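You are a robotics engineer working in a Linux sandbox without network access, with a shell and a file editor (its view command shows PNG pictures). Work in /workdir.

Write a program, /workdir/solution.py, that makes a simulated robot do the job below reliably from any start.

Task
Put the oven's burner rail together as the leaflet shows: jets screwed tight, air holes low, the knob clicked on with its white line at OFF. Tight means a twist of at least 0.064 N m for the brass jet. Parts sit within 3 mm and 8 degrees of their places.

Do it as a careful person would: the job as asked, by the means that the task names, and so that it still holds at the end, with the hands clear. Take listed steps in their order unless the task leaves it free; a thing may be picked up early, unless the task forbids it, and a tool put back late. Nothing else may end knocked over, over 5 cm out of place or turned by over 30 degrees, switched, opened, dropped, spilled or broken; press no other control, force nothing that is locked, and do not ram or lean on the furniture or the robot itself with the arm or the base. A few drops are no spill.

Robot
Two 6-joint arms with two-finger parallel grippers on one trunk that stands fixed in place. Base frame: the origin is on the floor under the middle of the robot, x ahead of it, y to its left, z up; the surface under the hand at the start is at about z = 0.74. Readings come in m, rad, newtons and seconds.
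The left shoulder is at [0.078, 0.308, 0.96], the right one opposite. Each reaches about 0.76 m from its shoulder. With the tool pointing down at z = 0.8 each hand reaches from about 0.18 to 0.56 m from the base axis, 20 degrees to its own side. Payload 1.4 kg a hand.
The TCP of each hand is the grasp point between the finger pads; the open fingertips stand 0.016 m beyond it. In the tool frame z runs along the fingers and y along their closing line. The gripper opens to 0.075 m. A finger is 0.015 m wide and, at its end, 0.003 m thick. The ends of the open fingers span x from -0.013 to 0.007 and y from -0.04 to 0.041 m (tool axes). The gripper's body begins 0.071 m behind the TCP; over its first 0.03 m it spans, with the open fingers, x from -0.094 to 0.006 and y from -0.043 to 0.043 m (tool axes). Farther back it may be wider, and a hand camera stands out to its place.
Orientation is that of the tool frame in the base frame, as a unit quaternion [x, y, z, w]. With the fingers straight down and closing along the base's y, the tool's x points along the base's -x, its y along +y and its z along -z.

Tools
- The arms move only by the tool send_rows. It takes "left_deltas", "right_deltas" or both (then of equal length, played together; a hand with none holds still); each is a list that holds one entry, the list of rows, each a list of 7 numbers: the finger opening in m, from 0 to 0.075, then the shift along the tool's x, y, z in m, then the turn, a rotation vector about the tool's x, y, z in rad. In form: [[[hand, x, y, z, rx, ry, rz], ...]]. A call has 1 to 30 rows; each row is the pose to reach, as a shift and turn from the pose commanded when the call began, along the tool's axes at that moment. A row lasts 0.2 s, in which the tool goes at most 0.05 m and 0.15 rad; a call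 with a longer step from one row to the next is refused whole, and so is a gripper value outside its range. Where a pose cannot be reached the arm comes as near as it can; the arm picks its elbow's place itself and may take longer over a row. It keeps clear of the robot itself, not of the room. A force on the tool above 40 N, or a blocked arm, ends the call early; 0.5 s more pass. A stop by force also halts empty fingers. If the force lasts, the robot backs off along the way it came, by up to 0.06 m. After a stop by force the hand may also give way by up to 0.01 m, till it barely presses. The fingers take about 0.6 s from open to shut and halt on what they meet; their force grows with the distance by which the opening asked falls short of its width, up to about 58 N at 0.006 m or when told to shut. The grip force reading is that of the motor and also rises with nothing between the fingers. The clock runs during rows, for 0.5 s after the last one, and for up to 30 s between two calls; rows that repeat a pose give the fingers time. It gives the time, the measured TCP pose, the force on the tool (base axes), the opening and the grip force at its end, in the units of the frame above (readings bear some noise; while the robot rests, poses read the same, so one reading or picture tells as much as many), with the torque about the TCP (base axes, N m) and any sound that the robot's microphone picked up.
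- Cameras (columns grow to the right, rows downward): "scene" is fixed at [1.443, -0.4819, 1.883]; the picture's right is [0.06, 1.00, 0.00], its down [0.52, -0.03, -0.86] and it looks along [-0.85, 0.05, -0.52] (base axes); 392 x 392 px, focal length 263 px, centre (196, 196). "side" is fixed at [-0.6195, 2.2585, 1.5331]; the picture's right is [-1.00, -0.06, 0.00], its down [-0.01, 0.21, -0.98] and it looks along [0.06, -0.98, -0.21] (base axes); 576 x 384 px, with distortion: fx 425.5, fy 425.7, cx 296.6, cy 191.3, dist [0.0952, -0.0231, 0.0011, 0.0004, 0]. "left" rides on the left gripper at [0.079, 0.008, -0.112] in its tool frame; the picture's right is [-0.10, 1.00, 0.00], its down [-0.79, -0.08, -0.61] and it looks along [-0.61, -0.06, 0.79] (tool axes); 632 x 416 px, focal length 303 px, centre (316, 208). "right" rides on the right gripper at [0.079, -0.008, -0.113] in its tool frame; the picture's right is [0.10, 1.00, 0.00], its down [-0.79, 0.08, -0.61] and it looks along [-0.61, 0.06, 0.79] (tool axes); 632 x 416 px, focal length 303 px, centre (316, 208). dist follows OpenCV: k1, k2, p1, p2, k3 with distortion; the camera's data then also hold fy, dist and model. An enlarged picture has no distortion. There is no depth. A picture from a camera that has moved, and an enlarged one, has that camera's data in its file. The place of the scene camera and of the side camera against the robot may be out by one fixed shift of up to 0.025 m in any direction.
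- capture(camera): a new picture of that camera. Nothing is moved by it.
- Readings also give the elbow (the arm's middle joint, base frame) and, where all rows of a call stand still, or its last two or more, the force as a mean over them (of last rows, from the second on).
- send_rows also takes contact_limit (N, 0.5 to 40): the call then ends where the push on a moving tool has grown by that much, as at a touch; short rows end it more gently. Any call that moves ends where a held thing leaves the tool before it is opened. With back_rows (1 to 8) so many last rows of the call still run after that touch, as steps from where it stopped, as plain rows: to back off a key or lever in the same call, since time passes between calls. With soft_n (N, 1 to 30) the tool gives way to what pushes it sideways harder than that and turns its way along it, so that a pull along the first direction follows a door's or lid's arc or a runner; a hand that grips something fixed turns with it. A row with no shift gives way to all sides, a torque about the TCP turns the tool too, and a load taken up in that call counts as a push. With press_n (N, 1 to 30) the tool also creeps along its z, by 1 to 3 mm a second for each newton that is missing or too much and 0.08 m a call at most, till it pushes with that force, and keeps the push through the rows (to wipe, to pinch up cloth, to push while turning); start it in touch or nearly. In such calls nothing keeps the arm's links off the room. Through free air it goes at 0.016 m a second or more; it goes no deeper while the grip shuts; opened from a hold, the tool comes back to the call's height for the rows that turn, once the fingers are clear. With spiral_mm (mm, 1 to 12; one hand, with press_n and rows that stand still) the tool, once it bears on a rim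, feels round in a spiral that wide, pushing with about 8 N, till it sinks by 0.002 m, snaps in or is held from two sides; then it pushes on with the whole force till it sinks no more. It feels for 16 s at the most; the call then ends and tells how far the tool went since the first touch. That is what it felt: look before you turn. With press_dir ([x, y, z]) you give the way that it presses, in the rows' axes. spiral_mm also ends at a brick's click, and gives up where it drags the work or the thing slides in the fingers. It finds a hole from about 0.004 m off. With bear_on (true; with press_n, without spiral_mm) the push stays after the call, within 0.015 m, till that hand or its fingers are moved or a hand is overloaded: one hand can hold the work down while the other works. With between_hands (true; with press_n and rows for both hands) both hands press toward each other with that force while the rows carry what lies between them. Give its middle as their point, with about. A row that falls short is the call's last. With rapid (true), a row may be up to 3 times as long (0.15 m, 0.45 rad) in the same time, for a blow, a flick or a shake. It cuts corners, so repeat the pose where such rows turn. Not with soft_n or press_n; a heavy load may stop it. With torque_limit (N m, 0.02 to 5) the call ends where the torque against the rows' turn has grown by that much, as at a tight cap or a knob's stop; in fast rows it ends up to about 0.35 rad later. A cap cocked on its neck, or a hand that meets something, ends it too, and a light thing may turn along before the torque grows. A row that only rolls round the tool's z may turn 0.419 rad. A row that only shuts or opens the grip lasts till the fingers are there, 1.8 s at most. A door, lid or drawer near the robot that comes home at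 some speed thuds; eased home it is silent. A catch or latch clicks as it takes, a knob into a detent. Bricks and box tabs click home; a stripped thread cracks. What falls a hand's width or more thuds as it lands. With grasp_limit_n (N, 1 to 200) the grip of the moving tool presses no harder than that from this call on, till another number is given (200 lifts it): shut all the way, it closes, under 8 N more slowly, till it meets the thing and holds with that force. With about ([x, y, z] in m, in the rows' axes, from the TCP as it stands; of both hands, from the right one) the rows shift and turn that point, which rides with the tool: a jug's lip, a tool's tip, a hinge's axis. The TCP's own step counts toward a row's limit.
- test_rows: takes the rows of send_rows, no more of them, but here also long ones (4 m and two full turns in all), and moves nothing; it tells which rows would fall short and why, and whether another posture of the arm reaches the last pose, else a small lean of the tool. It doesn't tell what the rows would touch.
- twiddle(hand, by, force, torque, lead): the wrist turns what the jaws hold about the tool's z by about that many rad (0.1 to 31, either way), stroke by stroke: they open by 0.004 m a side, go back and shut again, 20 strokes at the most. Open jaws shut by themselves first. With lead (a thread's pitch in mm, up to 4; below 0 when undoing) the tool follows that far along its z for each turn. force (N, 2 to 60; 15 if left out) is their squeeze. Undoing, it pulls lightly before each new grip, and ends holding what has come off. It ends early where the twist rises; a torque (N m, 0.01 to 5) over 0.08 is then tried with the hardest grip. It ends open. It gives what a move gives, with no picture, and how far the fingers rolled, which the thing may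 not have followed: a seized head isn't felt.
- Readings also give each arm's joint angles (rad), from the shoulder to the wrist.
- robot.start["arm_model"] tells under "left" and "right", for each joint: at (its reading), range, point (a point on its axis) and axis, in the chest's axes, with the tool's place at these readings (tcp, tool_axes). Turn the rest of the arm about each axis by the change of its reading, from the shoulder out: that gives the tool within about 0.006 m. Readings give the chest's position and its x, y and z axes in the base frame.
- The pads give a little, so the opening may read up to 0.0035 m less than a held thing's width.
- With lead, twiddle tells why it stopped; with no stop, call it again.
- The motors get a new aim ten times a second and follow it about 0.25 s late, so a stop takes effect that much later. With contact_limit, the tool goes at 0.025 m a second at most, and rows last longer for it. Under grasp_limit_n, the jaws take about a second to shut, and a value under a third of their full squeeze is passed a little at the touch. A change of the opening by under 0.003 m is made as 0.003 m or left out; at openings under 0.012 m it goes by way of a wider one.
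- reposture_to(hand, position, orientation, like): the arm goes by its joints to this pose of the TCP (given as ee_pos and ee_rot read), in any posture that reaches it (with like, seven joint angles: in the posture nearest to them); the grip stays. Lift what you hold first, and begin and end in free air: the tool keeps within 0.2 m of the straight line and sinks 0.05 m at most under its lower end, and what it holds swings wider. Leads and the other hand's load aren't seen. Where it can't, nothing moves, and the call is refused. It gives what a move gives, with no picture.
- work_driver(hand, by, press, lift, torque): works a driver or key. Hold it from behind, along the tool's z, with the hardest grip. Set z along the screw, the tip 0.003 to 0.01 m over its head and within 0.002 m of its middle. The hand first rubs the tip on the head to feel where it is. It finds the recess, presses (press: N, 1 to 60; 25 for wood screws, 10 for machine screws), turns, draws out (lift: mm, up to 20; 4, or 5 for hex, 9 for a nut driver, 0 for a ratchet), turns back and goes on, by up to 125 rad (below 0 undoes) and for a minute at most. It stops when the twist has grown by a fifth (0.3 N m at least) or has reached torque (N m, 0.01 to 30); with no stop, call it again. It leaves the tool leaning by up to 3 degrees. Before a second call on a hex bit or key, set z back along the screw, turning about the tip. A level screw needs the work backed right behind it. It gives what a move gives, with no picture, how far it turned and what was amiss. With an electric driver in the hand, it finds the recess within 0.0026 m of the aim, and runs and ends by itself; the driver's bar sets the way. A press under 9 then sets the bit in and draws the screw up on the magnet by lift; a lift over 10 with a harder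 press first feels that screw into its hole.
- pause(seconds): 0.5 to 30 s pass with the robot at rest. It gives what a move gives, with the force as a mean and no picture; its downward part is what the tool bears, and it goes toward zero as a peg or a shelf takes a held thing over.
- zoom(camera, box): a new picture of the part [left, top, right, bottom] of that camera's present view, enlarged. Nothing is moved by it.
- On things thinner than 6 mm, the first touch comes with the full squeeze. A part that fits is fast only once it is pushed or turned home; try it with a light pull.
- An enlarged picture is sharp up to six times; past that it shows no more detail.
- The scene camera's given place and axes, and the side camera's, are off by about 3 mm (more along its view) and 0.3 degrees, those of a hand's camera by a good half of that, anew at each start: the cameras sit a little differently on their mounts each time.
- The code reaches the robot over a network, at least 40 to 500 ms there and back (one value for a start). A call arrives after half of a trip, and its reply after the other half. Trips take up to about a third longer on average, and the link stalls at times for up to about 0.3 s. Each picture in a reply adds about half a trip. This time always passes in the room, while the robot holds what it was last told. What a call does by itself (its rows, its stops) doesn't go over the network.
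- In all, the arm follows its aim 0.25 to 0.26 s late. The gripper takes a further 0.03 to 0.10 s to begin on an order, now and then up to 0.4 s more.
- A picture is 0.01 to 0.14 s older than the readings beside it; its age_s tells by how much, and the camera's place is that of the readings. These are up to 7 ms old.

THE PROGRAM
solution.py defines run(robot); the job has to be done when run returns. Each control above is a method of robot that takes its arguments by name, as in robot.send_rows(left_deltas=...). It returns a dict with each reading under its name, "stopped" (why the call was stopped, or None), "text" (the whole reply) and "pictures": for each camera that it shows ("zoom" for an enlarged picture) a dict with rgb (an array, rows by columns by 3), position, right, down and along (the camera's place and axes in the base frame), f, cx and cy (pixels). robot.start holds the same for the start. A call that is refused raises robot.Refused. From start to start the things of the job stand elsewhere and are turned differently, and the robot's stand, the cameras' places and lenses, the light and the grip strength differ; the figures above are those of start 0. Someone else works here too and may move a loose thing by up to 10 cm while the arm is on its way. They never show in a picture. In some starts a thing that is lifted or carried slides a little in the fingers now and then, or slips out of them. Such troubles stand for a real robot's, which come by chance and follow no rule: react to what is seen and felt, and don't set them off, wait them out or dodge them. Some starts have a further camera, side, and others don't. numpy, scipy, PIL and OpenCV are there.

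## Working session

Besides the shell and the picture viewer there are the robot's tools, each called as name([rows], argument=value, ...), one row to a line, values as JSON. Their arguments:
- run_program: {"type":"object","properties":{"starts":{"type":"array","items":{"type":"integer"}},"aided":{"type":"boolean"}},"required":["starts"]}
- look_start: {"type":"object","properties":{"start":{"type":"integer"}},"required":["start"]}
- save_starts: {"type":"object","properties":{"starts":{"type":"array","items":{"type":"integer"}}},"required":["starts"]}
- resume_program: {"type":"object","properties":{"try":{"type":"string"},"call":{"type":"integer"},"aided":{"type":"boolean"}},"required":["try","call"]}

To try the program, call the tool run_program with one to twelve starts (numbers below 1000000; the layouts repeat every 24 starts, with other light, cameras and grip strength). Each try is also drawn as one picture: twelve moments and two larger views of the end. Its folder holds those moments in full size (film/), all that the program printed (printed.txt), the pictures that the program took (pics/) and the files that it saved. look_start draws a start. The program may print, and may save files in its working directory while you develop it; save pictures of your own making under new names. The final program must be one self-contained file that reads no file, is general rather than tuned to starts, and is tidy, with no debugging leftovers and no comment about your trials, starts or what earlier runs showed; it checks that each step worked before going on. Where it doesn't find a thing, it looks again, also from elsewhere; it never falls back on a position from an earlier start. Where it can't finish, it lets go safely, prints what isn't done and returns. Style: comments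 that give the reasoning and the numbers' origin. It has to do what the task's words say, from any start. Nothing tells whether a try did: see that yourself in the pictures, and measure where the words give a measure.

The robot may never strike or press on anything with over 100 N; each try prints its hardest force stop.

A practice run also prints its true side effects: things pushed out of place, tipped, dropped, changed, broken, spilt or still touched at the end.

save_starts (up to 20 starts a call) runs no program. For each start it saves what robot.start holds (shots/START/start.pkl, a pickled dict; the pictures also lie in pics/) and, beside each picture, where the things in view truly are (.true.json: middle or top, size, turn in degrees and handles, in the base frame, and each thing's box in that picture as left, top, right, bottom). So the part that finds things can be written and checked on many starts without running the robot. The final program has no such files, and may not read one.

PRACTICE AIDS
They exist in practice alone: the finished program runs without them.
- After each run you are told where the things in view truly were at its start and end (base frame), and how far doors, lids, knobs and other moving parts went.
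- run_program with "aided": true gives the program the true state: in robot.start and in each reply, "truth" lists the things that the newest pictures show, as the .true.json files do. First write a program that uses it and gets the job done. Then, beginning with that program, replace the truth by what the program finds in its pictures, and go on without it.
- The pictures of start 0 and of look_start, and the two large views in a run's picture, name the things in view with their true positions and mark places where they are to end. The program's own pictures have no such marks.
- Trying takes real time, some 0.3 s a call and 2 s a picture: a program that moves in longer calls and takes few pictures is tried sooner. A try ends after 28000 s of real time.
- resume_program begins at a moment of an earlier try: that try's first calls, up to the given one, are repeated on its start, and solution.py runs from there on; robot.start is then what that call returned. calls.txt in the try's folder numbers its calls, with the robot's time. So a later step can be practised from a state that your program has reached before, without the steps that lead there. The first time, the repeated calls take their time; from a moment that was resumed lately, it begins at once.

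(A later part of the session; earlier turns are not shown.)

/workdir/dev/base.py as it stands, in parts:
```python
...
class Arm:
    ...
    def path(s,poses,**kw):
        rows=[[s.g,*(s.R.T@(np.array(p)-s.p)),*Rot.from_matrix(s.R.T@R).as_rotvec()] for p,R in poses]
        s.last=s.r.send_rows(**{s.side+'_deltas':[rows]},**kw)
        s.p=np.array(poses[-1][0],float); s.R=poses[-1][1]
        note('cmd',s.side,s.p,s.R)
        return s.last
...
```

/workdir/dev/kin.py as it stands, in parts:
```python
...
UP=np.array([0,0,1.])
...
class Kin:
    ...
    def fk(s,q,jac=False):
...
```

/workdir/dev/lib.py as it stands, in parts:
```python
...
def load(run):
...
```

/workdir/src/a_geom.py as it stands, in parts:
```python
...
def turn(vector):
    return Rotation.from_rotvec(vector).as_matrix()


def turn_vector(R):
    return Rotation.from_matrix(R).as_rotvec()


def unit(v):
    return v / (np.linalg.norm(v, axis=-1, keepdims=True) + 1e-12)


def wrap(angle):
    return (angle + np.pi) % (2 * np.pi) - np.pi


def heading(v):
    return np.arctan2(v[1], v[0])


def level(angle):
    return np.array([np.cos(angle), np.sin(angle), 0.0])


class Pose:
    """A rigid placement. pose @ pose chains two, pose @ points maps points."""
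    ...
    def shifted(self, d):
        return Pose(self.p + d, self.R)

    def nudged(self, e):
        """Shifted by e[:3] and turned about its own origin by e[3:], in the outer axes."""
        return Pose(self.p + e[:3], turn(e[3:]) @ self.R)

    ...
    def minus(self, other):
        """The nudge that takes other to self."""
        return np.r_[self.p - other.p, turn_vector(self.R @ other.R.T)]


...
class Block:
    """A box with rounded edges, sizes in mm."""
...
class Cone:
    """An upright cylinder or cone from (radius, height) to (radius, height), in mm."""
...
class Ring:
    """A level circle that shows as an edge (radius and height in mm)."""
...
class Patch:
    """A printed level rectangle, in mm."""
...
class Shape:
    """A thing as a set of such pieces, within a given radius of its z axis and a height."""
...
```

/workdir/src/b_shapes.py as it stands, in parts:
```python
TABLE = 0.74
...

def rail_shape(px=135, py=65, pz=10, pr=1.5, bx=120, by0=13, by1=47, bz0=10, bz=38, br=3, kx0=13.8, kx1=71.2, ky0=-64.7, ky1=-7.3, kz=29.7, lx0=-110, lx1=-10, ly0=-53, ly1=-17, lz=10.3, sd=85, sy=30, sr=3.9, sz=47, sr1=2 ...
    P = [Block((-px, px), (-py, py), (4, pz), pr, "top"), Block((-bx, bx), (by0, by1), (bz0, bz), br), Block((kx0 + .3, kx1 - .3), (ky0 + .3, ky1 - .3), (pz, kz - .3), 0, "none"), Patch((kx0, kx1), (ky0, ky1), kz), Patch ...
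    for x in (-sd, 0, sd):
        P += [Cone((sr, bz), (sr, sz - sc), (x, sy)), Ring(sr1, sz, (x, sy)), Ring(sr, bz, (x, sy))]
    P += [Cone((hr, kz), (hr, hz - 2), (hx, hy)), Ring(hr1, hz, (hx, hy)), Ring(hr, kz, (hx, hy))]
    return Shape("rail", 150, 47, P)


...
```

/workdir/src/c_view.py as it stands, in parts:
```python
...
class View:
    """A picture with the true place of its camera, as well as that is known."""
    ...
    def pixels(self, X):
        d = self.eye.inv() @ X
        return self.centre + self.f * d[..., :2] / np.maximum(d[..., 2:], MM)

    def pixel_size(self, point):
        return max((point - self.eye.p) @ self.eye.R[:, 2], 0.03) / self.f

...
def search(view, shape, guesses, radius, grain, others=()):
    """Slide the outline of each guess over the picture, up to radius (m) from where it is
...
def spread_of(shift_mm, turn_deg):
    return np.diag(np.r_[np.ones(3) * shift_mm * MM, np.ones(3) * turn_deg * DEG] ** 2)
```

```bash
cd /workdir; cat > dev/a4.py <<'E'
exec(open('/workdir/dev/lib.py').read())
sys.path.insert(0,'dev');from kin import Kin
D=pickle.load(open('/tmp/raildata.pkl','rb'))
R={1:(.472,.124,-88),2:(.507,.074,95),3:(.609,.179,-98)};S={1:5,2:21,3:17}
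G={}
for side,q,hp,hR,p,Q in D[4:]:
    k=min(R,key=lambda k:np.hypot(*(p[:2]-R[k][:2]))+abs(wrap(heading(Q[:,0])-R[k][2]*DEG)))
    if side=='right': continue
    T=Pose([*R[k][:2],.74],turn(UP*R[k][2]*DEG));h=Pose(hp,hR);ht=T@Pose(p,Q).inv()@h
    G.setdefault(k,[]).append((q,h,ht.minus(h),T))
for k,g in G.items():
    K=Kin(pickle.load(open(f'shots/{S[k]}/start.pkl','rb')),'left')
    print('start',S[k])
    for q,h,e,T in g:
        Jm=K.fk(q,True)[2]; print('  ',np.round(q,1),'dq deg',np.degrees(np.linalg.solve(Jm,e)))
    for name in('joint','joint+tool','joint+lin','joint+lin+tool'):
        A=[];b=[]
        for q,h,e,T in g:
            Jm=K.fk(q,True)[2];B=[Jm*.04]
            r=np.zeros((6,3));r[0,0]=r[1,1]=.0005;r[:3,2]=np.cross(UP,h.p-T.p)*.005;r[5,2]=.005;B.append(r)
            if 'tool' in name: B.append(np.block([[h.R*.002,np.zeros((3,3))],[np.zeros((3,3)),h.R*.01]]))
            if 'lin' in name: B.append(Jm*(q-K.at)*.02)
            w=np.array([1e3,1e3,1e3,300,300,300])[:,None]
            A.append(np.hstack(B)*w);b.append(e*w[:,0])
        A=np.vstack(A);b=np.concatenate(b);x=np.linalg.solve(A.T@A+np.eye(A.shape[1]),A.T@b);r=(b-A@x).reshape(-1,6)
        print(name,'res mm',r[:,:3].std(0).round(1),'deg',np.round(np.degrees(r[:,3:].std(0)/300),2).tolist(),'off',np.degrees(x[:6]*.04),x[9:])
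E
python3 dev/a4.py
```

```text
start 5
   [ 0.2  0.3  2.   0.5  1.  -1.1] dq deg [ 0.1 -2.7  3.2 -3.3 -0.7 -2.9]
   [ 0.1  0.2  2.   0.7  1.  -1. ] dq deg [-0.1 -2.8  3.1 -3.1 -1.5 -3.5]
   [ 0.3  0.4  1.8  0.6  1.2 -0.9] dq deg [ 0.4 -2.9  4.  -4.2 -0.7 -2.7]
   [ 0.1  0.3  1.7  1.   1.2 -0.8] dq deg [-0.1 -2.2  2.5 -2.7 -1.4 -3.3]
   [0.3 0.8 1.1 1.2 1.6 0.5] dq deg [-0.1 -3.5  5.8 -5.1 -1.5 -3. ]
   [0.8 0.3 1.7 0.9 2.  0.6] dq deg [ 1.  -1.   1.2 -1.6 -1.3 -2.1]
   [0.5 0.2 2.1 0.4 1.9 1. ] dq deg [ 0.8 -1.8  1.9 -2.  -1.  -2.8]
   [0.5 0.6 1.3 1.2 1.8 1.3] dq deg [ 0.7 -2.3  3.5 -3.5 -1.2 -2.5]
   [0.5 0.8 1.  1.4 1.6 1.3] dq deg [ 1.1 -5.3  9.2 -7.4 -0.4 -2.3]
   [0.7 0.7 1.1 1.3 2.  1.6] dq deg [ 0.9 -1.3  3.  -3.3 -1.  -2.1]
joint res mm [1.7 2.1 2.5] deg [0.24, 0.5, 0.24] off [ 0.3 -1.5  2.2 -3.1 -1.2 -3.6] []
joint+tool res mm [1.6 1.1 2.6] deg [0.2, 0.47, 0.24] off [ 0.4 -1.3  2.2 -3.3 -1.2 -3.8] [ 0.8  0.7 -1.3  0.4 -0.2  0.2]
joint+lin res mm [1.3 0.9 1.6] deg [0.27, 0.53, 0.3] off [ 0.4 -2.   2.8 -4.  -1.3 -3.6] [ 1.1 -0.5 -1.5 -1.6 -0.1  0.1]
joint+lin+tool res mm [1.4 0.8 1.3] deg [0.23, 0.48, 0.26] off [ 0.3 -1.8  2.2 -3.4 -1.3 -3.8] [ 0.7  0.4  0.1  0.5 -0.7  0.3  0.4 -0.1 -1.3 -1.6 -0.8  0.1]
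start 21
   [ 0.3  0.5  1.3  1.1  1.3 -1.1] dq deg [-0.4  0.6 -1.2  1.7  0.3 -3.3]
   [ 0.4  0.4  1.9  0.3  1.2 -0.7] dq deg [-0.4  0.4 -0.2  1.4  0.  -3.6]
   [ 0.2  0.5  1.3  1.2  1.3 -0.4] dq deg [-0.1  0.2 -0.5  1.4  0.2 -3.2]
   [ 0.4  0.8  1.   1.2  1.4 -0.4] dq deg [-0.2  0.2 -0.4  1.4  0.2 -3.2]
   [ 0.5  0.5  1.3  1.1  1.6 -0.4] dq deg [-0.   0.3 -0.6  1.5 -0.1 -3.2]
   [ 0.5  0.4  1.7  0.6  1.6 -0.2] dq deg [-0.2  0.1  0.   1.2 -0.  -3.2]
   [0.5 0.3 2.  0.2 1.4 0.1] dq deg [ 0.2  0.1 -0.1  1.4  0.3 -3.1]
   [0.5 0.4 1.6 0.7 1.5 0.1] dq deg [ 0.2 -0.1  0.   1.1 -0.  -3.1]
   [0.6 0.6 1.1 1.3 1.7 0.9] dq deg [ 0.1  0.4 -0.9  1.6 -0.2 -2.8]
   [0.6 0.6 1.1 1.3 1.8 1.4] dq deg [ 0.3  0.9 -1.6  1.9 -0.2 -2.7]
joint res mm [1.3 2.1 1.1] deg [0.22, 0.14, 0.13] off [-0.1  0.1 -0.2  1.2  0.  -3.1] []
joint+tool res mm [0.6 0.8 0.9] deg [0.13, 0.13, 0.12] off [-0.   0.6 -0.5  0.9  0.  -2.9] [ 1.3 -0.1 -1.5 -0.   0.5  0.3]
joint+lin res mm [0.9 1.3 0.4] deg [0.09, 0.08, 0.15] off [-0.   0.  -0.3  1.5 -0.1 -3.1] [ 0.8  0.8  0.7  0.1 -0.9  0.1]
joint+lin+tool res mm [0.5 0.8 0.4] deg [0.09, 0.09, 0.13] off [-0.1  0.4 -0.8  1.5 -0.  -3. ] [ 1.3 -0.1 -0.5 -0.1  0.2  0.3  0.   0.7  0.7  0.1 -0.5  0. ]
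start 17
   [ 0.1  0.8  0.8  1.2  1.2 -1.2] dq deg [ 0.4  3.8 -6.6  4.4  0.2 -3.4]
   [-0.1  0.5  1.4  0.9  1.1 -1.1] dq deg [ 0.3  1.5 -1.8  1.8 -0.  -3.6]
   [ 0.1  0.4  1.7  0.5  1.4 -0.7] dq deg [ 0.3  1.6 -1.8  1.8 -0.4 -4.1]
   [ 0.1  0.6  1.4  0.8  1.3 -0.5] dq deg [ 0.4  1.9 -2.8  2.   0.  -4. ]
   [ 0.1  0.5  1.5  0.6  1.3 -0.4] dq deg [ 0.1  1.8 -2.2  2.  -0.1 -4.2]
   [ 0.1  0.4  1.5  0.8  1.5 -0.2] dq deg [ 0.2  1.8 -1.8  1.2 -0.4 -4.3]
   [0.3 0.8 0.8 1.2 1.5 0.2] dq deg [-0.   2.8 -4.4  2.6 -0.2 -4.6]
   [0.3 0.6 1.5 0.5 1.7 0.3] dq deg [-0.5  2.4 -2.9  3.3 -0.7 -4.8]
   [0.1 0.6 1.2 1.  1.6 0.3] dq deg [-0.3  2.4 -3.4  2.   0.  -4.4]
   [0.4 0.9 0.8 1.2 1.8 1. ] dq deg [-0.2  2.  -2.4  1.6 -0.1 -5. ]
joint res mm [2.2 2.3 1.8] deg [0.17, 0.56, 0.3] off [ 0.1  1.4 -1.6  1.7 -0.2 -4.2] []
joint+tool res mm [1.2 1.2 2. ] deg [0.16, 0.56, 0.31] off [ 0.1  1.3 -0.2  0.5 -0.1 -4. ] [-2.6  0.4 -1.8  0.1 -0.1  0.3]
joint+lin res mm [1.5 1.6 1.4] deg [0.13, 0.5, 0.27] off [ 0.1  1.3 -2.2  1.8 -0.2 -4.4] [-1.1  1.   1.  -0.3 -0.1 -0.6]
joint+lin+tool res mm [1.  1.2 1.4] deg [0.14, 0.48, 0.23] off [ 0.1  1.1 -1.3  1.4 -0.3 -4.2] [-2.3  0.5 -0.2 -0.1 -0.7  0.3 -0.2  0.8  0.9 -0.5 -1.  -0.3]
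```

```bash
cd /workdir; python3 - <<'E'
s=open('src/b_shapes.py').read()
s=s[:s.index('def rail_shape')]
s+='''STUDS = [np.array([x, 30, 38]) * MM for x in (-85, 0, 85)]   # their feet, on the bar
STUD_LENGTH = 9 * MM
SHAFT = np.array([42.6, -36, 29.5]) * MM                     # its foot, on the valve block
SHAFT_LENGTH = 12.3 * MM

RAIL = Shape("burner rail", 150, 47, [
    Block((-135, 135), (-65, 65), (0, 9.7), 1.5, "top"),                 # base plate
    Block((-120.2, 120.2), (12.7, 47.1), (10.3, 38.5), 4.3),             # yellow bar
    Block((14, 71), (-64.6, -7.6), (10, 28.9), 0, "none"),               # valve block ...
    Patch((13.7, 71.3), (-64.9, -7.3), 29.2),                            # ... and its white top
    Patch((-110, -10), (-53.1, -17.1), 10.4),                            # label
    Cone((2.9, 29), (2.9, 40), (42.6, -36)), Ring(1.9, 41.8, (42.6, -36)),
    *(piece for x in (-85, 0, 85) for piece in
      (Cone((3.9, 38), (3.9, 46), (x, 30)), Ring(2.9, 47, (x, 30)), Ring(3.9, 38.3, (x, 30))))])
JET = Shape("brass jet", 9, 22, [
    Cone((8.9, 0), (8.95, 16)), Cone((8.95, 16), (3.9, 22)), Ring(8.9, 0), Ring(8.95, 16), Ring(3.9, 22)])
LONG_TUBE, SHORT_TUBE = (Shape(name + " mixer tube", 12.4, h, [
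    Cone((12.35, 0), (12.35, h)), Ring(12.35, 0), Ring(12.35, h), Ring(9.4, h)])
    for name, h in (("long", 75), ("short", 50)))
LARGE_HEAD, SMALL_HEAD = (Shape(name + " burner head", r, 26, [
    Cone((18, 0), (18, 12)), Cone((r, 12), (r, 22)), Cone((r, 22), (r / 2, 26)), Ring(18, 0), Ring(r, 12), Ring(r, 22)])
    for name, r in (("large", 28), ("small", 21)))
KNOB = Shape("gas knob", 17, 26, [
    Cone((16.9, 0), (16.9, 8)), Ring(16.9, 0), Ring(16.9, 8), Block((-6, 6), (-16, 16), (8, 26), 2, "top"),
    Patch((-1.35, 1.35), (2, 14.8), 26.1)])
'''
open('src/b_shapes.py','w').write(s)
E
cat > src/d_arm.py <<'E'


# ---------------------------------------------------------------------------- the arms

JOINTS = [0, 1, 3, 4, 5, 6]      # entry 2 of the seven readings never moves
# How far each joint trails its aim before it overcomes its friction (measured, rad).
PLAY = np.array([6, 25, 20, 17, 12, 12]) * 1e-3


def pointing(azimuth, tilt):
    """Hand orientation: fingers tilted from straight down toward the azimuth, with the
    camera on the opposite side and the closing line level."""
    return turn(UP * azimuth) @ turn(-EY * tilt) @ np.diag([-1.0, 1.0, -1.0])


class Kinematics:
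    """The arm of arm_model: a yaw joint, three parallel pitch joints, a side swing, a roll."""

    def __init__(self, start, side):
        model, chest = start["arm_model"][side], np.array(start["chest position"])
        self.at, self.limits = np.array(model["at"])[JOINTS], np.array(model["range"])[JOINTS]
        self.points, self.axes = np.array(model["point"])[JOINTS] + chest, unit(np.array(model["axis"])[JOINTS])
        self.tool = Pose(model["tcp"] + chest, Rotation.from_matrix(np.array(model["tool_axes"]).T).as_matrix())
        self.base, pitch, swing, roll = self.points[0], self.axes[1], self.axes[4], self.axes[5]
        self.out = np.cross(pitch, UP)
        wrist = self.points[5] + roll * ((self.points[4] - self.points[5]) @ roll)
        self.wrist = self.tool.inv() @ wrist
        # The pitch joints work in one plane; there, points are written as up + i * outward.
        flat = [(x - self.base) @ (UP + 1j * self.out) for x in (*self.points[1:4], wrist)]
        self.shoulder, self.links = flat[0], np.diff(flat)
        self.frame = np.array([pitch, swing, np.cross(pitch, swing)]).T
        self.roll_sign = np.sign(self.frame[:, 2] @ roll)
        self.swing_zero = np.arcsin(self.roll_sign * roll @ pitch)
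        self.to_frame = self.tool.R.T @ turn(swing * self.swing_zero) @ self.frame

    def forward(self, q):
        """The tool's pose and its Jacobian."""
        chain, axes, points = Pose(), [], []
        for axis, point, R in zip(self.axes, self.points, turn(self.axes * (q - self.at)[:, None])):
            axes.append(chain.R @ axis)
            points.append(chain @ point)
            chain = chain @ Pose(point - R @ point, R)
        pose = chain @ self.tool
        return pose, np.vstack([np.cross(axes, pose.p - points).T, np.transpose(axes)])

    def inverse(self, pose):
        """Joint angles for a pose, elbow up; None if it is too far."""
        w = pose @ self.wrist - self.base
        yaw = wrap(heading(w) - heading(self.out))
        M = self.frame.T @ turn(-yaw * UP) @ pose.R @ self.to_frame
        pitch, swing, roll = np.arctan2(-M[1, 2], M[2, 2]), np.arcsin(np.clip(M[0, 2], -1, 1)), np.arctan2(-M[0, 1], M[0, 0])
        a, b, c = self.links
        target = w[2] + 1j * np.hypot(w[0], w[1]) - c * np.exp(1j * pitch) - self.shoulder
        cos = (abs(target) ** 2 - abs(a) ** 2 - abs(b) ** 2) / (2 * abs(a) * abs(b))
        if abs(cos) > 1:
            return None
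        elbow = np.arccos(cos) - np.angle(b / a)
        shoulder = np.angle(target / (a + b * np.exp(1j * elbow)))
        q = self.at + (yaw * self.axes[0, 2], shoulder, elbow, pitch - shoulder - elbow, swing - self.swing_zero, roll * self.roll_sign)
        q[5] = wrap(q[5])
        return q

    def leeway(self, q):
        """Angle to the nearest joint limit. The controller falls short with the elbow under
        0.4 rad from straight, and folded past 2.5 rad the hand nears the robot's body."""
        if q is None:
            return -1.0
        return min((q - self.limits[:, 0]).min(), (self.limits[:, 1] - q).min(), (q[2] - 0.4) / 2, 2.6 - q[2])


class Calibration:
    """Kalman filter for how far each hand truly is from its readings, and for where the rail
    lies. The rail lies level on the table, so each sight of it tells about both."""

    # Per arm: joint offsets, their change per rad, the pitch joints' sag, a shift of the tool.
    PRIOR = np.r_[np.array([0.7, 1.5, 1.5, 2, 1.5, 3.5]) * DEG, np.full(6, 0.7 * DEG), np.full(3, 1 * DEG), np.full(3, 2 * MM)]
    REST = spread_of(1.5, 0.5)   # what this model leaves unexplained
    SLOT = {"left": slice(3, 21), "right": slice(21, 39)}

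    def __init__(self):
        self.state = np.zeros(39)
        self.cov = np.diag(np.r_[0, 0, 0, self.PRIOR, self.PRIOR] ** 2)
        self.rail = None

    def basis(self, arm, q):
        pose, J = arm.kin.forward(q)
        bend = np.cumsum(q[1:4])
        sag = np.r_[np.sin(bend[0]) - 0.5, np.sin(bend[1]) - 0.9, np.tanh(3 * (2.7 - bend[2]))]
        return np.hstack([J, J * (q - (0.3, 0.5, 1.5, 0.8, 1.6, 0)), J[:, 1:4] * sag, np.vstack([pose.R, np.zeros((3, 3))])])

    def error(self, arm, q):
        return self.basis(arm, q) @ self.state[self.SLOT[arm.side]]

    def release_rail(self, pose):
        """The rail has moved to about this pose."""
        self.rail = Pose((*pose.p[:2], TABLE), turn(UP * heading(pose.R[:, 0])))
        self.cov[:3], self.cov[:, :3] = 0, 0
        self.cov[:3, :3] = np.diag([0.05, 0.05, 0.3]) ** 2

    def observe(self, arm, seen):
        """Take in a Fit of the rail from the arm's present pose."""
        if self.rail is None:
            self.release_rail(seen.pose)
        lever = np.eye(6)
        lever[:3, 3:] = np.cross(seen.pose.p - arm.pose.p, np.eye(3))
        H = np.zeros((6, len(self.state)))
        H[:, self.SLOT[arm.side]] = lever @ self.basis(arm, arm.q)
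        H[(0, 1, 5), (0, 1, 2)] = -1
        noise = seen.cov + lever @ self.REST @ lever.T
        miss = self.rail.minus(seen.pose)
        if miss @ np.linalg.solve(H @ self.cov @ H.T + noise, miss) > 30:
            self.release_rail(seen.pose)
            miss = self.rail.minus(seen.pose)
        gain = self.cov @ H.T @ np.linalg.inv(H @ self.cov @ H.T + noise)
        self.state += gain @ miss
        self.cov -= gain @ H @ self.cov
        self.rail = self.rail.nudged(np.r_[self.state[:2], 0, 0, 0, self.state[2]])
        self.state[:3] = 0


class Arm:
    """One arm, moved in true poses; `read` and `aim` are in the motors' own terms."""

    def __init__(self, robot, side, calibration):
        self.robot, self.side, self.calibration = robot, side, calibration
        self.kin = Kinematics(robot.start, side)
        self.take(robot.start)
        self.aim, self.grip = self.read, 0.075
        picture = robot.start["pictures"][side]
        self.mount = self.read.inv() @ camera_pose(picture)
        self.lens = {key: picture[key] for key in ("f", "cx", "cy")} | {"rgb": picture["rgb"]}

    def take(self, reply):
        self.reply = reply
        self.read = Pose(reply[self.side + "_ee_pos"], Rotation.from_quat(reply[self.side + "_ee_rot"]).as_matrix())
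        self.q = np.array(reply[self.side + "_joint angles"])[JOINTS]
        self.opening = reply[self.side + "_opening"]
        self.force = np.array(reply[self.side + "_contact_force"])

    @property
    def pose(self):
        return self.read.nudged(self.calibration.error(self, self.q))

    def joints_for(self, pose):
        """Readings at which the hand truly has this pose; None if out of reach."""
        q = self.kin.inverse(pose)
        for _ in range(2):
            if q is not None:
                q = self.kin.inverse(pose.nudged(-self.calibration.error(self, q)))
        return q

    def send(self, aims, **options):
        """Play rows that go through these aims. True if they ran to their end."""
        for first in range(0, len(aims), 30):
            steps = [self.aim.inv() @ aim for aim in aims[first:first + 30]]
            rows = [[self.grip, *step.p.tolist(), *turn_vector(step.R).tolist()] for step in steps]
            reply = self.robot.send_rows(**{self.side + "_deltas": [rows]}, **options)
            self.take(reply)
            if reply["stopped"] or "out of reach" in reply["text"]:
                self.aim = self.read   # the robot has dropped the rest and holds about here
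                return False
            self.aim = self.aim @ steps[-1]
        return True

    def aims_for(self, qs, step=0.04):
        """Aims for a row of joint vectors, with more put in where a row would be too long."""
        # The model is tied to the readings here, so that its small errors drop out.
        here = self.kin.inverse(self.aim)
        aims, last, last_q = [], self.aim, self.q if here is None else here
        for q in qs:
            far = self.kin.forward(q)[0].minus(last)
            n = int(max(np.linalg.norm(far[:3]) / step, np.linalg.norm(far[3:]) / 0.125)) + 1
            aims += [self.kin.forward(last_q + (q - last_q) * k / n)[0] for k in range(1, n + 1)]
            last, last_q = aims[-1], q
        return aims

    def follow(self, qs, step=0.04, **options):
        """Go through joint vectors, each joint's aim leading by what its friction holds it back."""
        moves = np.diff([self.kin.inverse(self.read), *qs], axis=0)
        led = [q + 0.8 * PLAY * np.clip(move / 0.004, -1, 1) for q, move in zip(qs, moves)]
        aims = self.aims_for(led, step)
        return self.send(aims + aims[-1:], **options)

    def straight(self, goal, step=0.02):
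        """Joint vectors along the straight way from here to a true pose."""
        start = self.pose
        way = goal.minus(start)
        n = int(max(np.linalg.norm(way[:3]) / step, np.linalg.norm(way[3:]) / 0.12)) + 1
        return [self.joints_for(start.nudged(way * k / n)) for k in range(1, n + 1)]

    def shake(self, qs, fade=True, **options):
        """Go through joint vectors while all aims swing to and fro by a little more than the
        friction. The joints hardly move with it, but it centres them on the mean aim: they
        end about 0.5 mm from it rather than 8 mm, and they give way to a light push."""
        sizes = [1.3] * len(qs) + [1.3, 1.15, 1.0, 0.85, 0.7] * fade
        qs = list(qs) + [qs[-1]] * 5 * fade
        swing = PLAY * (1.3, 1.15, -1.15, 1.2, 1.2, 1.2)
        swung = [q + swing * size * (-1) ** k for k, (q, size) in enumerate(zip(qs, sizes)) for _ in range(2)]
        return self.send(self.aims_for(swung + qs[-1:]), **options)

    def settle(self, goal, step=0.02):
        """Come to rest at a true pose in free air."""
        done = self.shake(self.straight(goal, step))
        self.aim = self.read   # what is left is the arm's sag, which the next move then allows for
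        return done

    def set_grip(self, opening, force=None):
        self.grip = float(opening)
        return self.send([self.aim], **({"grasp_limit_n": force} if force else {}))

    def view_from(self, pose):
        """What a picture from this true pose would cover; it has no pixels of its own."""
        return View(self.lens, pose @ self.mount, pose, self.opening)

    def look(self, point=None, radius=None):
        """A picture: whole, or enlarged to show radius (m) about a point."""
        if point is None:
            picture = self.robot.capture(camera=self.side)["pictures"][self.side]
        else:
            whole = self.view_from(self.pose)
            # Past six times an enlargement shows no more detail.
            half = whole.extent / 2 * np.clip(radius / whole.pixel_size(point) / (whole.extent[1] / 2), 1 / 6, 1)
            mid = np.clip(whole.pixels(point), half, whole.extent - half)
            box = np.round(np.r_[mid - half, mid + half]).astype(int).tolist()
            picture = self.robot.zoom(camera=self.side, box=box)["pictures"]["zoom"]
        return View(picture, self.pose @ self.mount, self.pose, self.opening)


def camera_pose(picture):
    axes = np.array([picture["right"], picture["down"], picture["along"]]).T
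    return Pose(picture["position"], Rotation.from_matrix(axes).as_matrix())
E
cat > dev/rec.py <<'E'

import pickle as _pk
LOG=[]
class Rec:
    def __init__(s,robot,start=None):
        s._r=robot; s.start=start or robot.start; s.Refused=robot.Refused; LOG.append(('start',{},s.start))
    def __getattr__(s,n):
        f=getattr(s._r,n)
        def g(**kw):
            r=f(**kw); LOG.append((n,kw,r)); return r
        return g
def note(*a): LOG.append(('note',a,None))
def ncalls(): return sum(1 for l in LOG if l[0] not in('note','start'))
def dump(): _pk.dump(LOG,open('log.pkl','wb'))
np.set_printoptions(linewidth=200,suppress=True,precision=1)
def show(e): return '%s mm %s deg'%(e[:3]*1e3,np.degrees(e[3:]))
E
cat > dev/e5.py <<'E'
def lying(c,a): return Pose(np.r_[c[:2],TABLE+9*MM]-level(a)*.011,turn(UP*a)@turn(EY*np.pi/2))
def goto(A,pose):
    q=A.joints_for(pose); assert A.kin.leeway(q)>0.02,(pose.p,q); A.follow([q])
def see_rail(A,cal,guess,views=None,others=(),radius=.03):
    views=views or [A.look()]
    p=search(views[0],RAIL,[guess.nudged(np.r_[0,0,0,0,0,a*DEG]) for a in((-6,-3,0,3,6) if radius>.02 else (0,))],radius,2*MM,others)[0]
    p=fit(views[:1],RAIL,p,spread_of(15,3),6*MM if radius>.02 else 3*MM,others).pose
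    F=fit(views,RAIL,p,spread_of(15,3),1.5*MM,others)
    print('rail match %.2f n %d off'%(F.match,F.count),show(F.pose.minus(guess)),'sd',np.sqrt(np.diag(F.cov))[:3]*1e3)
    return F
def see(A,shape,G,radius=.015,spread=spread_of(np.array([10,10,3]),1.5),others=()):
    v=A.look(G[0]@shape.mid,shape.size+radius)
    Fs=[fit([v],shape,p,spread,2*MM,others) for p in search(v,shape,G,radius,.6*MM,others)[:3]]
    F=max(Fs,key=lambda F:F.match); print(shape.name,'match %.2f'%F.match,F.pose@shape.mid*1e3,'axis',F.pose.R[:,2].round(2).tolist()); return F
def prelude(robot):
    cal=Calibration(); L=Arm(robot,'left',cal); Rr=Arm(robot,'right',cal)
    goto(Rr,Pose([.27,-.35,.96],pointing(0,0)))
    g=Pose([.429,.154,TABLE],turn(UP*-88*DEG))
    for p,az,t in(([.40,.2,.95],0,.15),([.36,.26,.92],-.7,.5),([.44,.16,.90],-.3,0)):
        goto(L,Pose(p,pointing(az,t))); cal.observe(L,see_rail(L,cal,g)); g=cal.rail
    return cal,L,Rr
def run(robot):
    robot=Rec(robot)
    try: main(robot)
    finally: dump()
def main(robot):
    cal,L,Rr=prelude(robot)
    # jet at (0.285,0.301) yaw 137 ; (0.292,0.411) yaw 71 ; (0.278,0.146) yaw -69
    c=np.array([.285,.301,.749])
    goto(L,Pose(c+[0.02,0,.12],pointing(0,.1)))
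    F=see(L,JET,[lying(c,a) for a in np.arange(0,360,10)*DEG],.02)
    a=heading(F.pose.R[:,2]); c=F.pose@JET.mid; jet=lying(c,a); print('heading',a/DEG)
    tip=np.array([1.2,0,16])*MM
    best=None
    for t1,t2,az in((40,-35,a+np.pi),(-30,45,a),(-35,42,a)):
        R=pointing(az,t1*DEG); hand=Pose(jet@[3*MM,0,7*MM]-R@tip,R)
        print(t1,L.kin.leeway(L.joints_for(hand)),L.kin.leeway(L.joints_for(hand.shifted(UP*.06))))
        if best is None and min(L.kin.leeway(L.joints_for(hand.shifted(UP*h))) for h in(0,.06))>.05: best=t1,t2,az,R
    t1,t2,az,R=best
    L.grip=.04
    goto(L,Pose(c+[0,0,.12],pointing(az,t1*DEG*.5)))
    hand=Pose(jet@[3*MM,0,7*MM]-R@tip,R)
    goto(L,hand.shifted(UP*.05)); L.settle(hand.shifted(UP*.035)); print(show(L.pose.minus(hand.shifted(UP*.035))))
    F=see(L,JET,[jet],.01); jet=F.pose; a2=heading(jet.R[:,2]); R=turn(UP*wrap(a2-a))@R
    hand=Pose(jet@[0,0,7*MM]-UP*3*MM-R@tip,R)
    L.settle(hand,.012); print(show(L.pose.minus(hand)))
    L.set_grip(0,20); print('opening',L.opening)
    held=L.pose.inv()@jet
    L.follow(L.straight(hand.shifted(UP*.05))); print('opening',L.opening)
    F=see(L,JET,[L.pose@held],.005,spread_of(2,3)); print('in hand',show((L.pose.inv()@F.pose).minus(held))); held=L.pose.inv()@F.pose
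    spot=np.array([.27,.28,TABLE])
    for az2 in sorted(np.arange(-120,121,15)*DEG,key=lambda x:abs(wrap(x-az))):
        R=pointing(az2,t2*DEG); j=Pose((0,0,0),R)@held; lean=np.arccos(j.R[2,2]); hand=Pose(spot+UP*9*MM*np.sin(lean)-j.p,R)
        if min(L.kin.leeway(L.joints_for(hand.shifted(UP*h))) for h in(0,.05))>.05: break
    print('place az',az2/DEG,'lean',lean/DEG)
    goto(L,hand.shifted(UP*.05)); L.settle(hand.shifted(UP*.02)); L.shake(L.straight(hand.shifted(-UP*2*MM),.01)); print('down',show(L.pose.minus(hand)))
    L.look(spot,.03)
    L.set_grip(.04); L.look(spot,.03); L.follow(L.straight(hand.shifted(UP*.05)))
    R=pointing(-.3,0); hand=Pose(spot+UP*.019,R)
    goto(L,hand.shifted(UP*.06)); L.settle(hand.shifted(UP*.03))
    F=see(L,JET,[Pose(spot)],.015); jet=F.pose
    hand=Pose(jet.p+UP*.020,R); L.settle(hand,.012); print(show(L.pose.minus(hand)))
    L.set_grip(0,20); print('opening',L.opening); held=L.pose.inv()@jet
    L.follow(L.straight(hand.shifted(UP*.10)))
    stud=cal.rail@STUDS[0]; R=pointing(0.3,0)
    goto(L,Pose(stud+UP*.09,R))
    goal=Pose(stud+UP*.042,R); L.settle(goal)
    for i in range(4):
        v0=L.look(stud,.12); v1=L.look(stud+UP*.015,.025)
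        Fj=fit([v1],JET,search(v1,JET,[L.pose@held],.004,.4*MM)[0],spread_of(1.5,2),1.5*MM); h2=L.pose.inv()@Fj.pose
        print('jet match %.2f'%Fj.match,'held',h2.p*1e3,h2.R[:,2].round(3).tolist(),'sd',np.sqrt(np.diag(Fj.cov))[:3]*1e3)
        Fr=see_rail(L,cal,cal.rail,[v0,v1],[(JET,Fj.pose)],.01)
        off=Fr.pose@STUDS[0]+UP*(STUD_LENGTH+(6*MM if i<2 else 3*MM))-Fj.pose.p
        print('off',off*1e3,'tilt',np.degrees(np.cross(Fj.pose.R[:,2],Fr.pose.R[:,2])))
        if i==3: break
        L.settle(L.pose.swung(np.cross(L.pose.R[:,2],-Fr.pose.R[:,2]),Fj.pose.p).shifted(off))
    print('CALL',ncalls())
    _pk.dump((cal,L.aim,L.grip,h2,Fr.pose,off,robot.start),open('state.pkl','wb'))
    z0=L.pose
    L.shake(L.straight(L.pose.shifted(off-UP*8*MM),.003),fade=True); print('after push',show(L.pose.minus(z0)),L.force)
    L.look(stud+UP*.015,.025)
    for i in range(2):
        r=robot.twiddle(hand='left',by=6.3,force=15,torque=0.08,lead=1.25); L.take(r); print([l for l in r['text'].split('\n') if not l.startswith(('left_','right_','chest'))],show(L.pose.minus(z0)))
        L.look(stud+UP*.015,.03)
E
cat src/[a-d]_*.py dev/rec.py dev/e5.py > solution.py
```

```text
(no output)
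```

run_program(starts=[11])

```text
start 11: the program crashed; ended at 13 s after 9 calls; force stops 0; side effects: none; picture: runs/011_start11/film.png
truly, at the start (base frame, m): burner rail middle [0.429, 0.154, 0.763], turned -88.0 degrees; long mixer tube middle [0.29, 0.354, 0.777], turned 4.0 degrees; large burner head middle [0.258, 0.023, 0.753], turned 173.0 degrees; short mixer tube middle [0.279, 0.194, 0.765], turned -139.0 degrees; small burner head middle [0.275, -0.088, 0.753], turned -24.0 degrees; long mixer tube middle [0.535, 0.191, 0.777], turned -39.0 degrees; large burner head middle [0.416, -0.074, 0.753], turned -104.0 degrees; brass jet middle [0.292, 0.411, 0.749], turned 71.0 degrees; brass jet middle [0.285, 0.301, 0.749], turned 137.0 degrees; brass jet middle [0.278, 0.146, 0.749], turned -69.0 degrees; gas knob middle [0.308, 0.094, 0.753], turned -80.0 degrees; leaflet middle [0.667, 0.202, 0.873], turned -90.0 degrees; grill bar middle [0.315, 0.605, 0.75], turned -90.0 degrees
truly, at the end (base frame, m): burner rail middle [0.429, 0.154, 0.763], turned -88.0 degrees; long mixer tube middle [0.29, 0.354, 0.777], turned 4.0 degrees; large burner head middle [0.258, 0.023, 0.753], turned 173.0 degrees; short mixer tube middle [0.279, 0.194, 0.765], turned -139.0 degrees; small burner head middle [0.275, -0.088, 0.753], turned -24.0 degrees; long mixer tube middle [0.535, 0.191, 0.777], turned -39.0 degrees; large burner head middle [0.416, -0.074, 0.753], turned -104.0 degrees; brass jet middle [0.292, 0.411, 0.749], turned 71.0 degrees; brass jet middle [0.285, 0.301, 0.749], turned 137.0 degrees; brass jet middle [0.278, 0.146, 0.749], turned -69.0 degrees; gas knob middle [0.308, 0.094, 0.753], turned -80.0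 degrees; grill bar middle [0.315, 0.605, 0.75], turned -90.0 degrees; grill bar middle [0.315, 0.655, 0.75], turned -90.0 degrees; leaflet middle [0.667, 0.202, 0.873], turned -90.0 degrees; coal grate middle [0.511, 0.605, 0.751], turned -90.0 degrees; grill bar middle [0.315, 0.705, 0.75], turned -90.0 degrees
rail match 0.80 n 301 off [1.6 3.1 1.1] mm [ 1.  -0.5  0.1] deg sd [0.2 0.1 0.4]
rail match 0.79 n 224 off [-2.3  2.2 -1.5] mm [-0.4  1.3  0.5] deg sd [0.4 0.5 0.5]
rail match 0.87 n 324 off [-3.   2.  -2.1] mm [ 0.1  0.9 -0.3] deg sd [0.1 0.1 0.3]
brass jet match 0.72 [282.9 300.6 749.5] axis [-0.74, 0.67, 0.01]
heading 138.03297901611063
40 -0.2874201974133257 -0.19398575910167093
-30 -0.29423032997522114 -0.24732650053567795
-35 -0.29506804673583176 -0.269296118148318
Traceback (most recent call last):
  File "solution.py", line 618, in run
    try: main(robot)
         ~~~~^^^^^^^
  File "solution.py", line 633, in main
    t1,t2,az,R=best
    ^^^^^^^^^^
TypeError: cannot unpack non-iterable NoneType object
```

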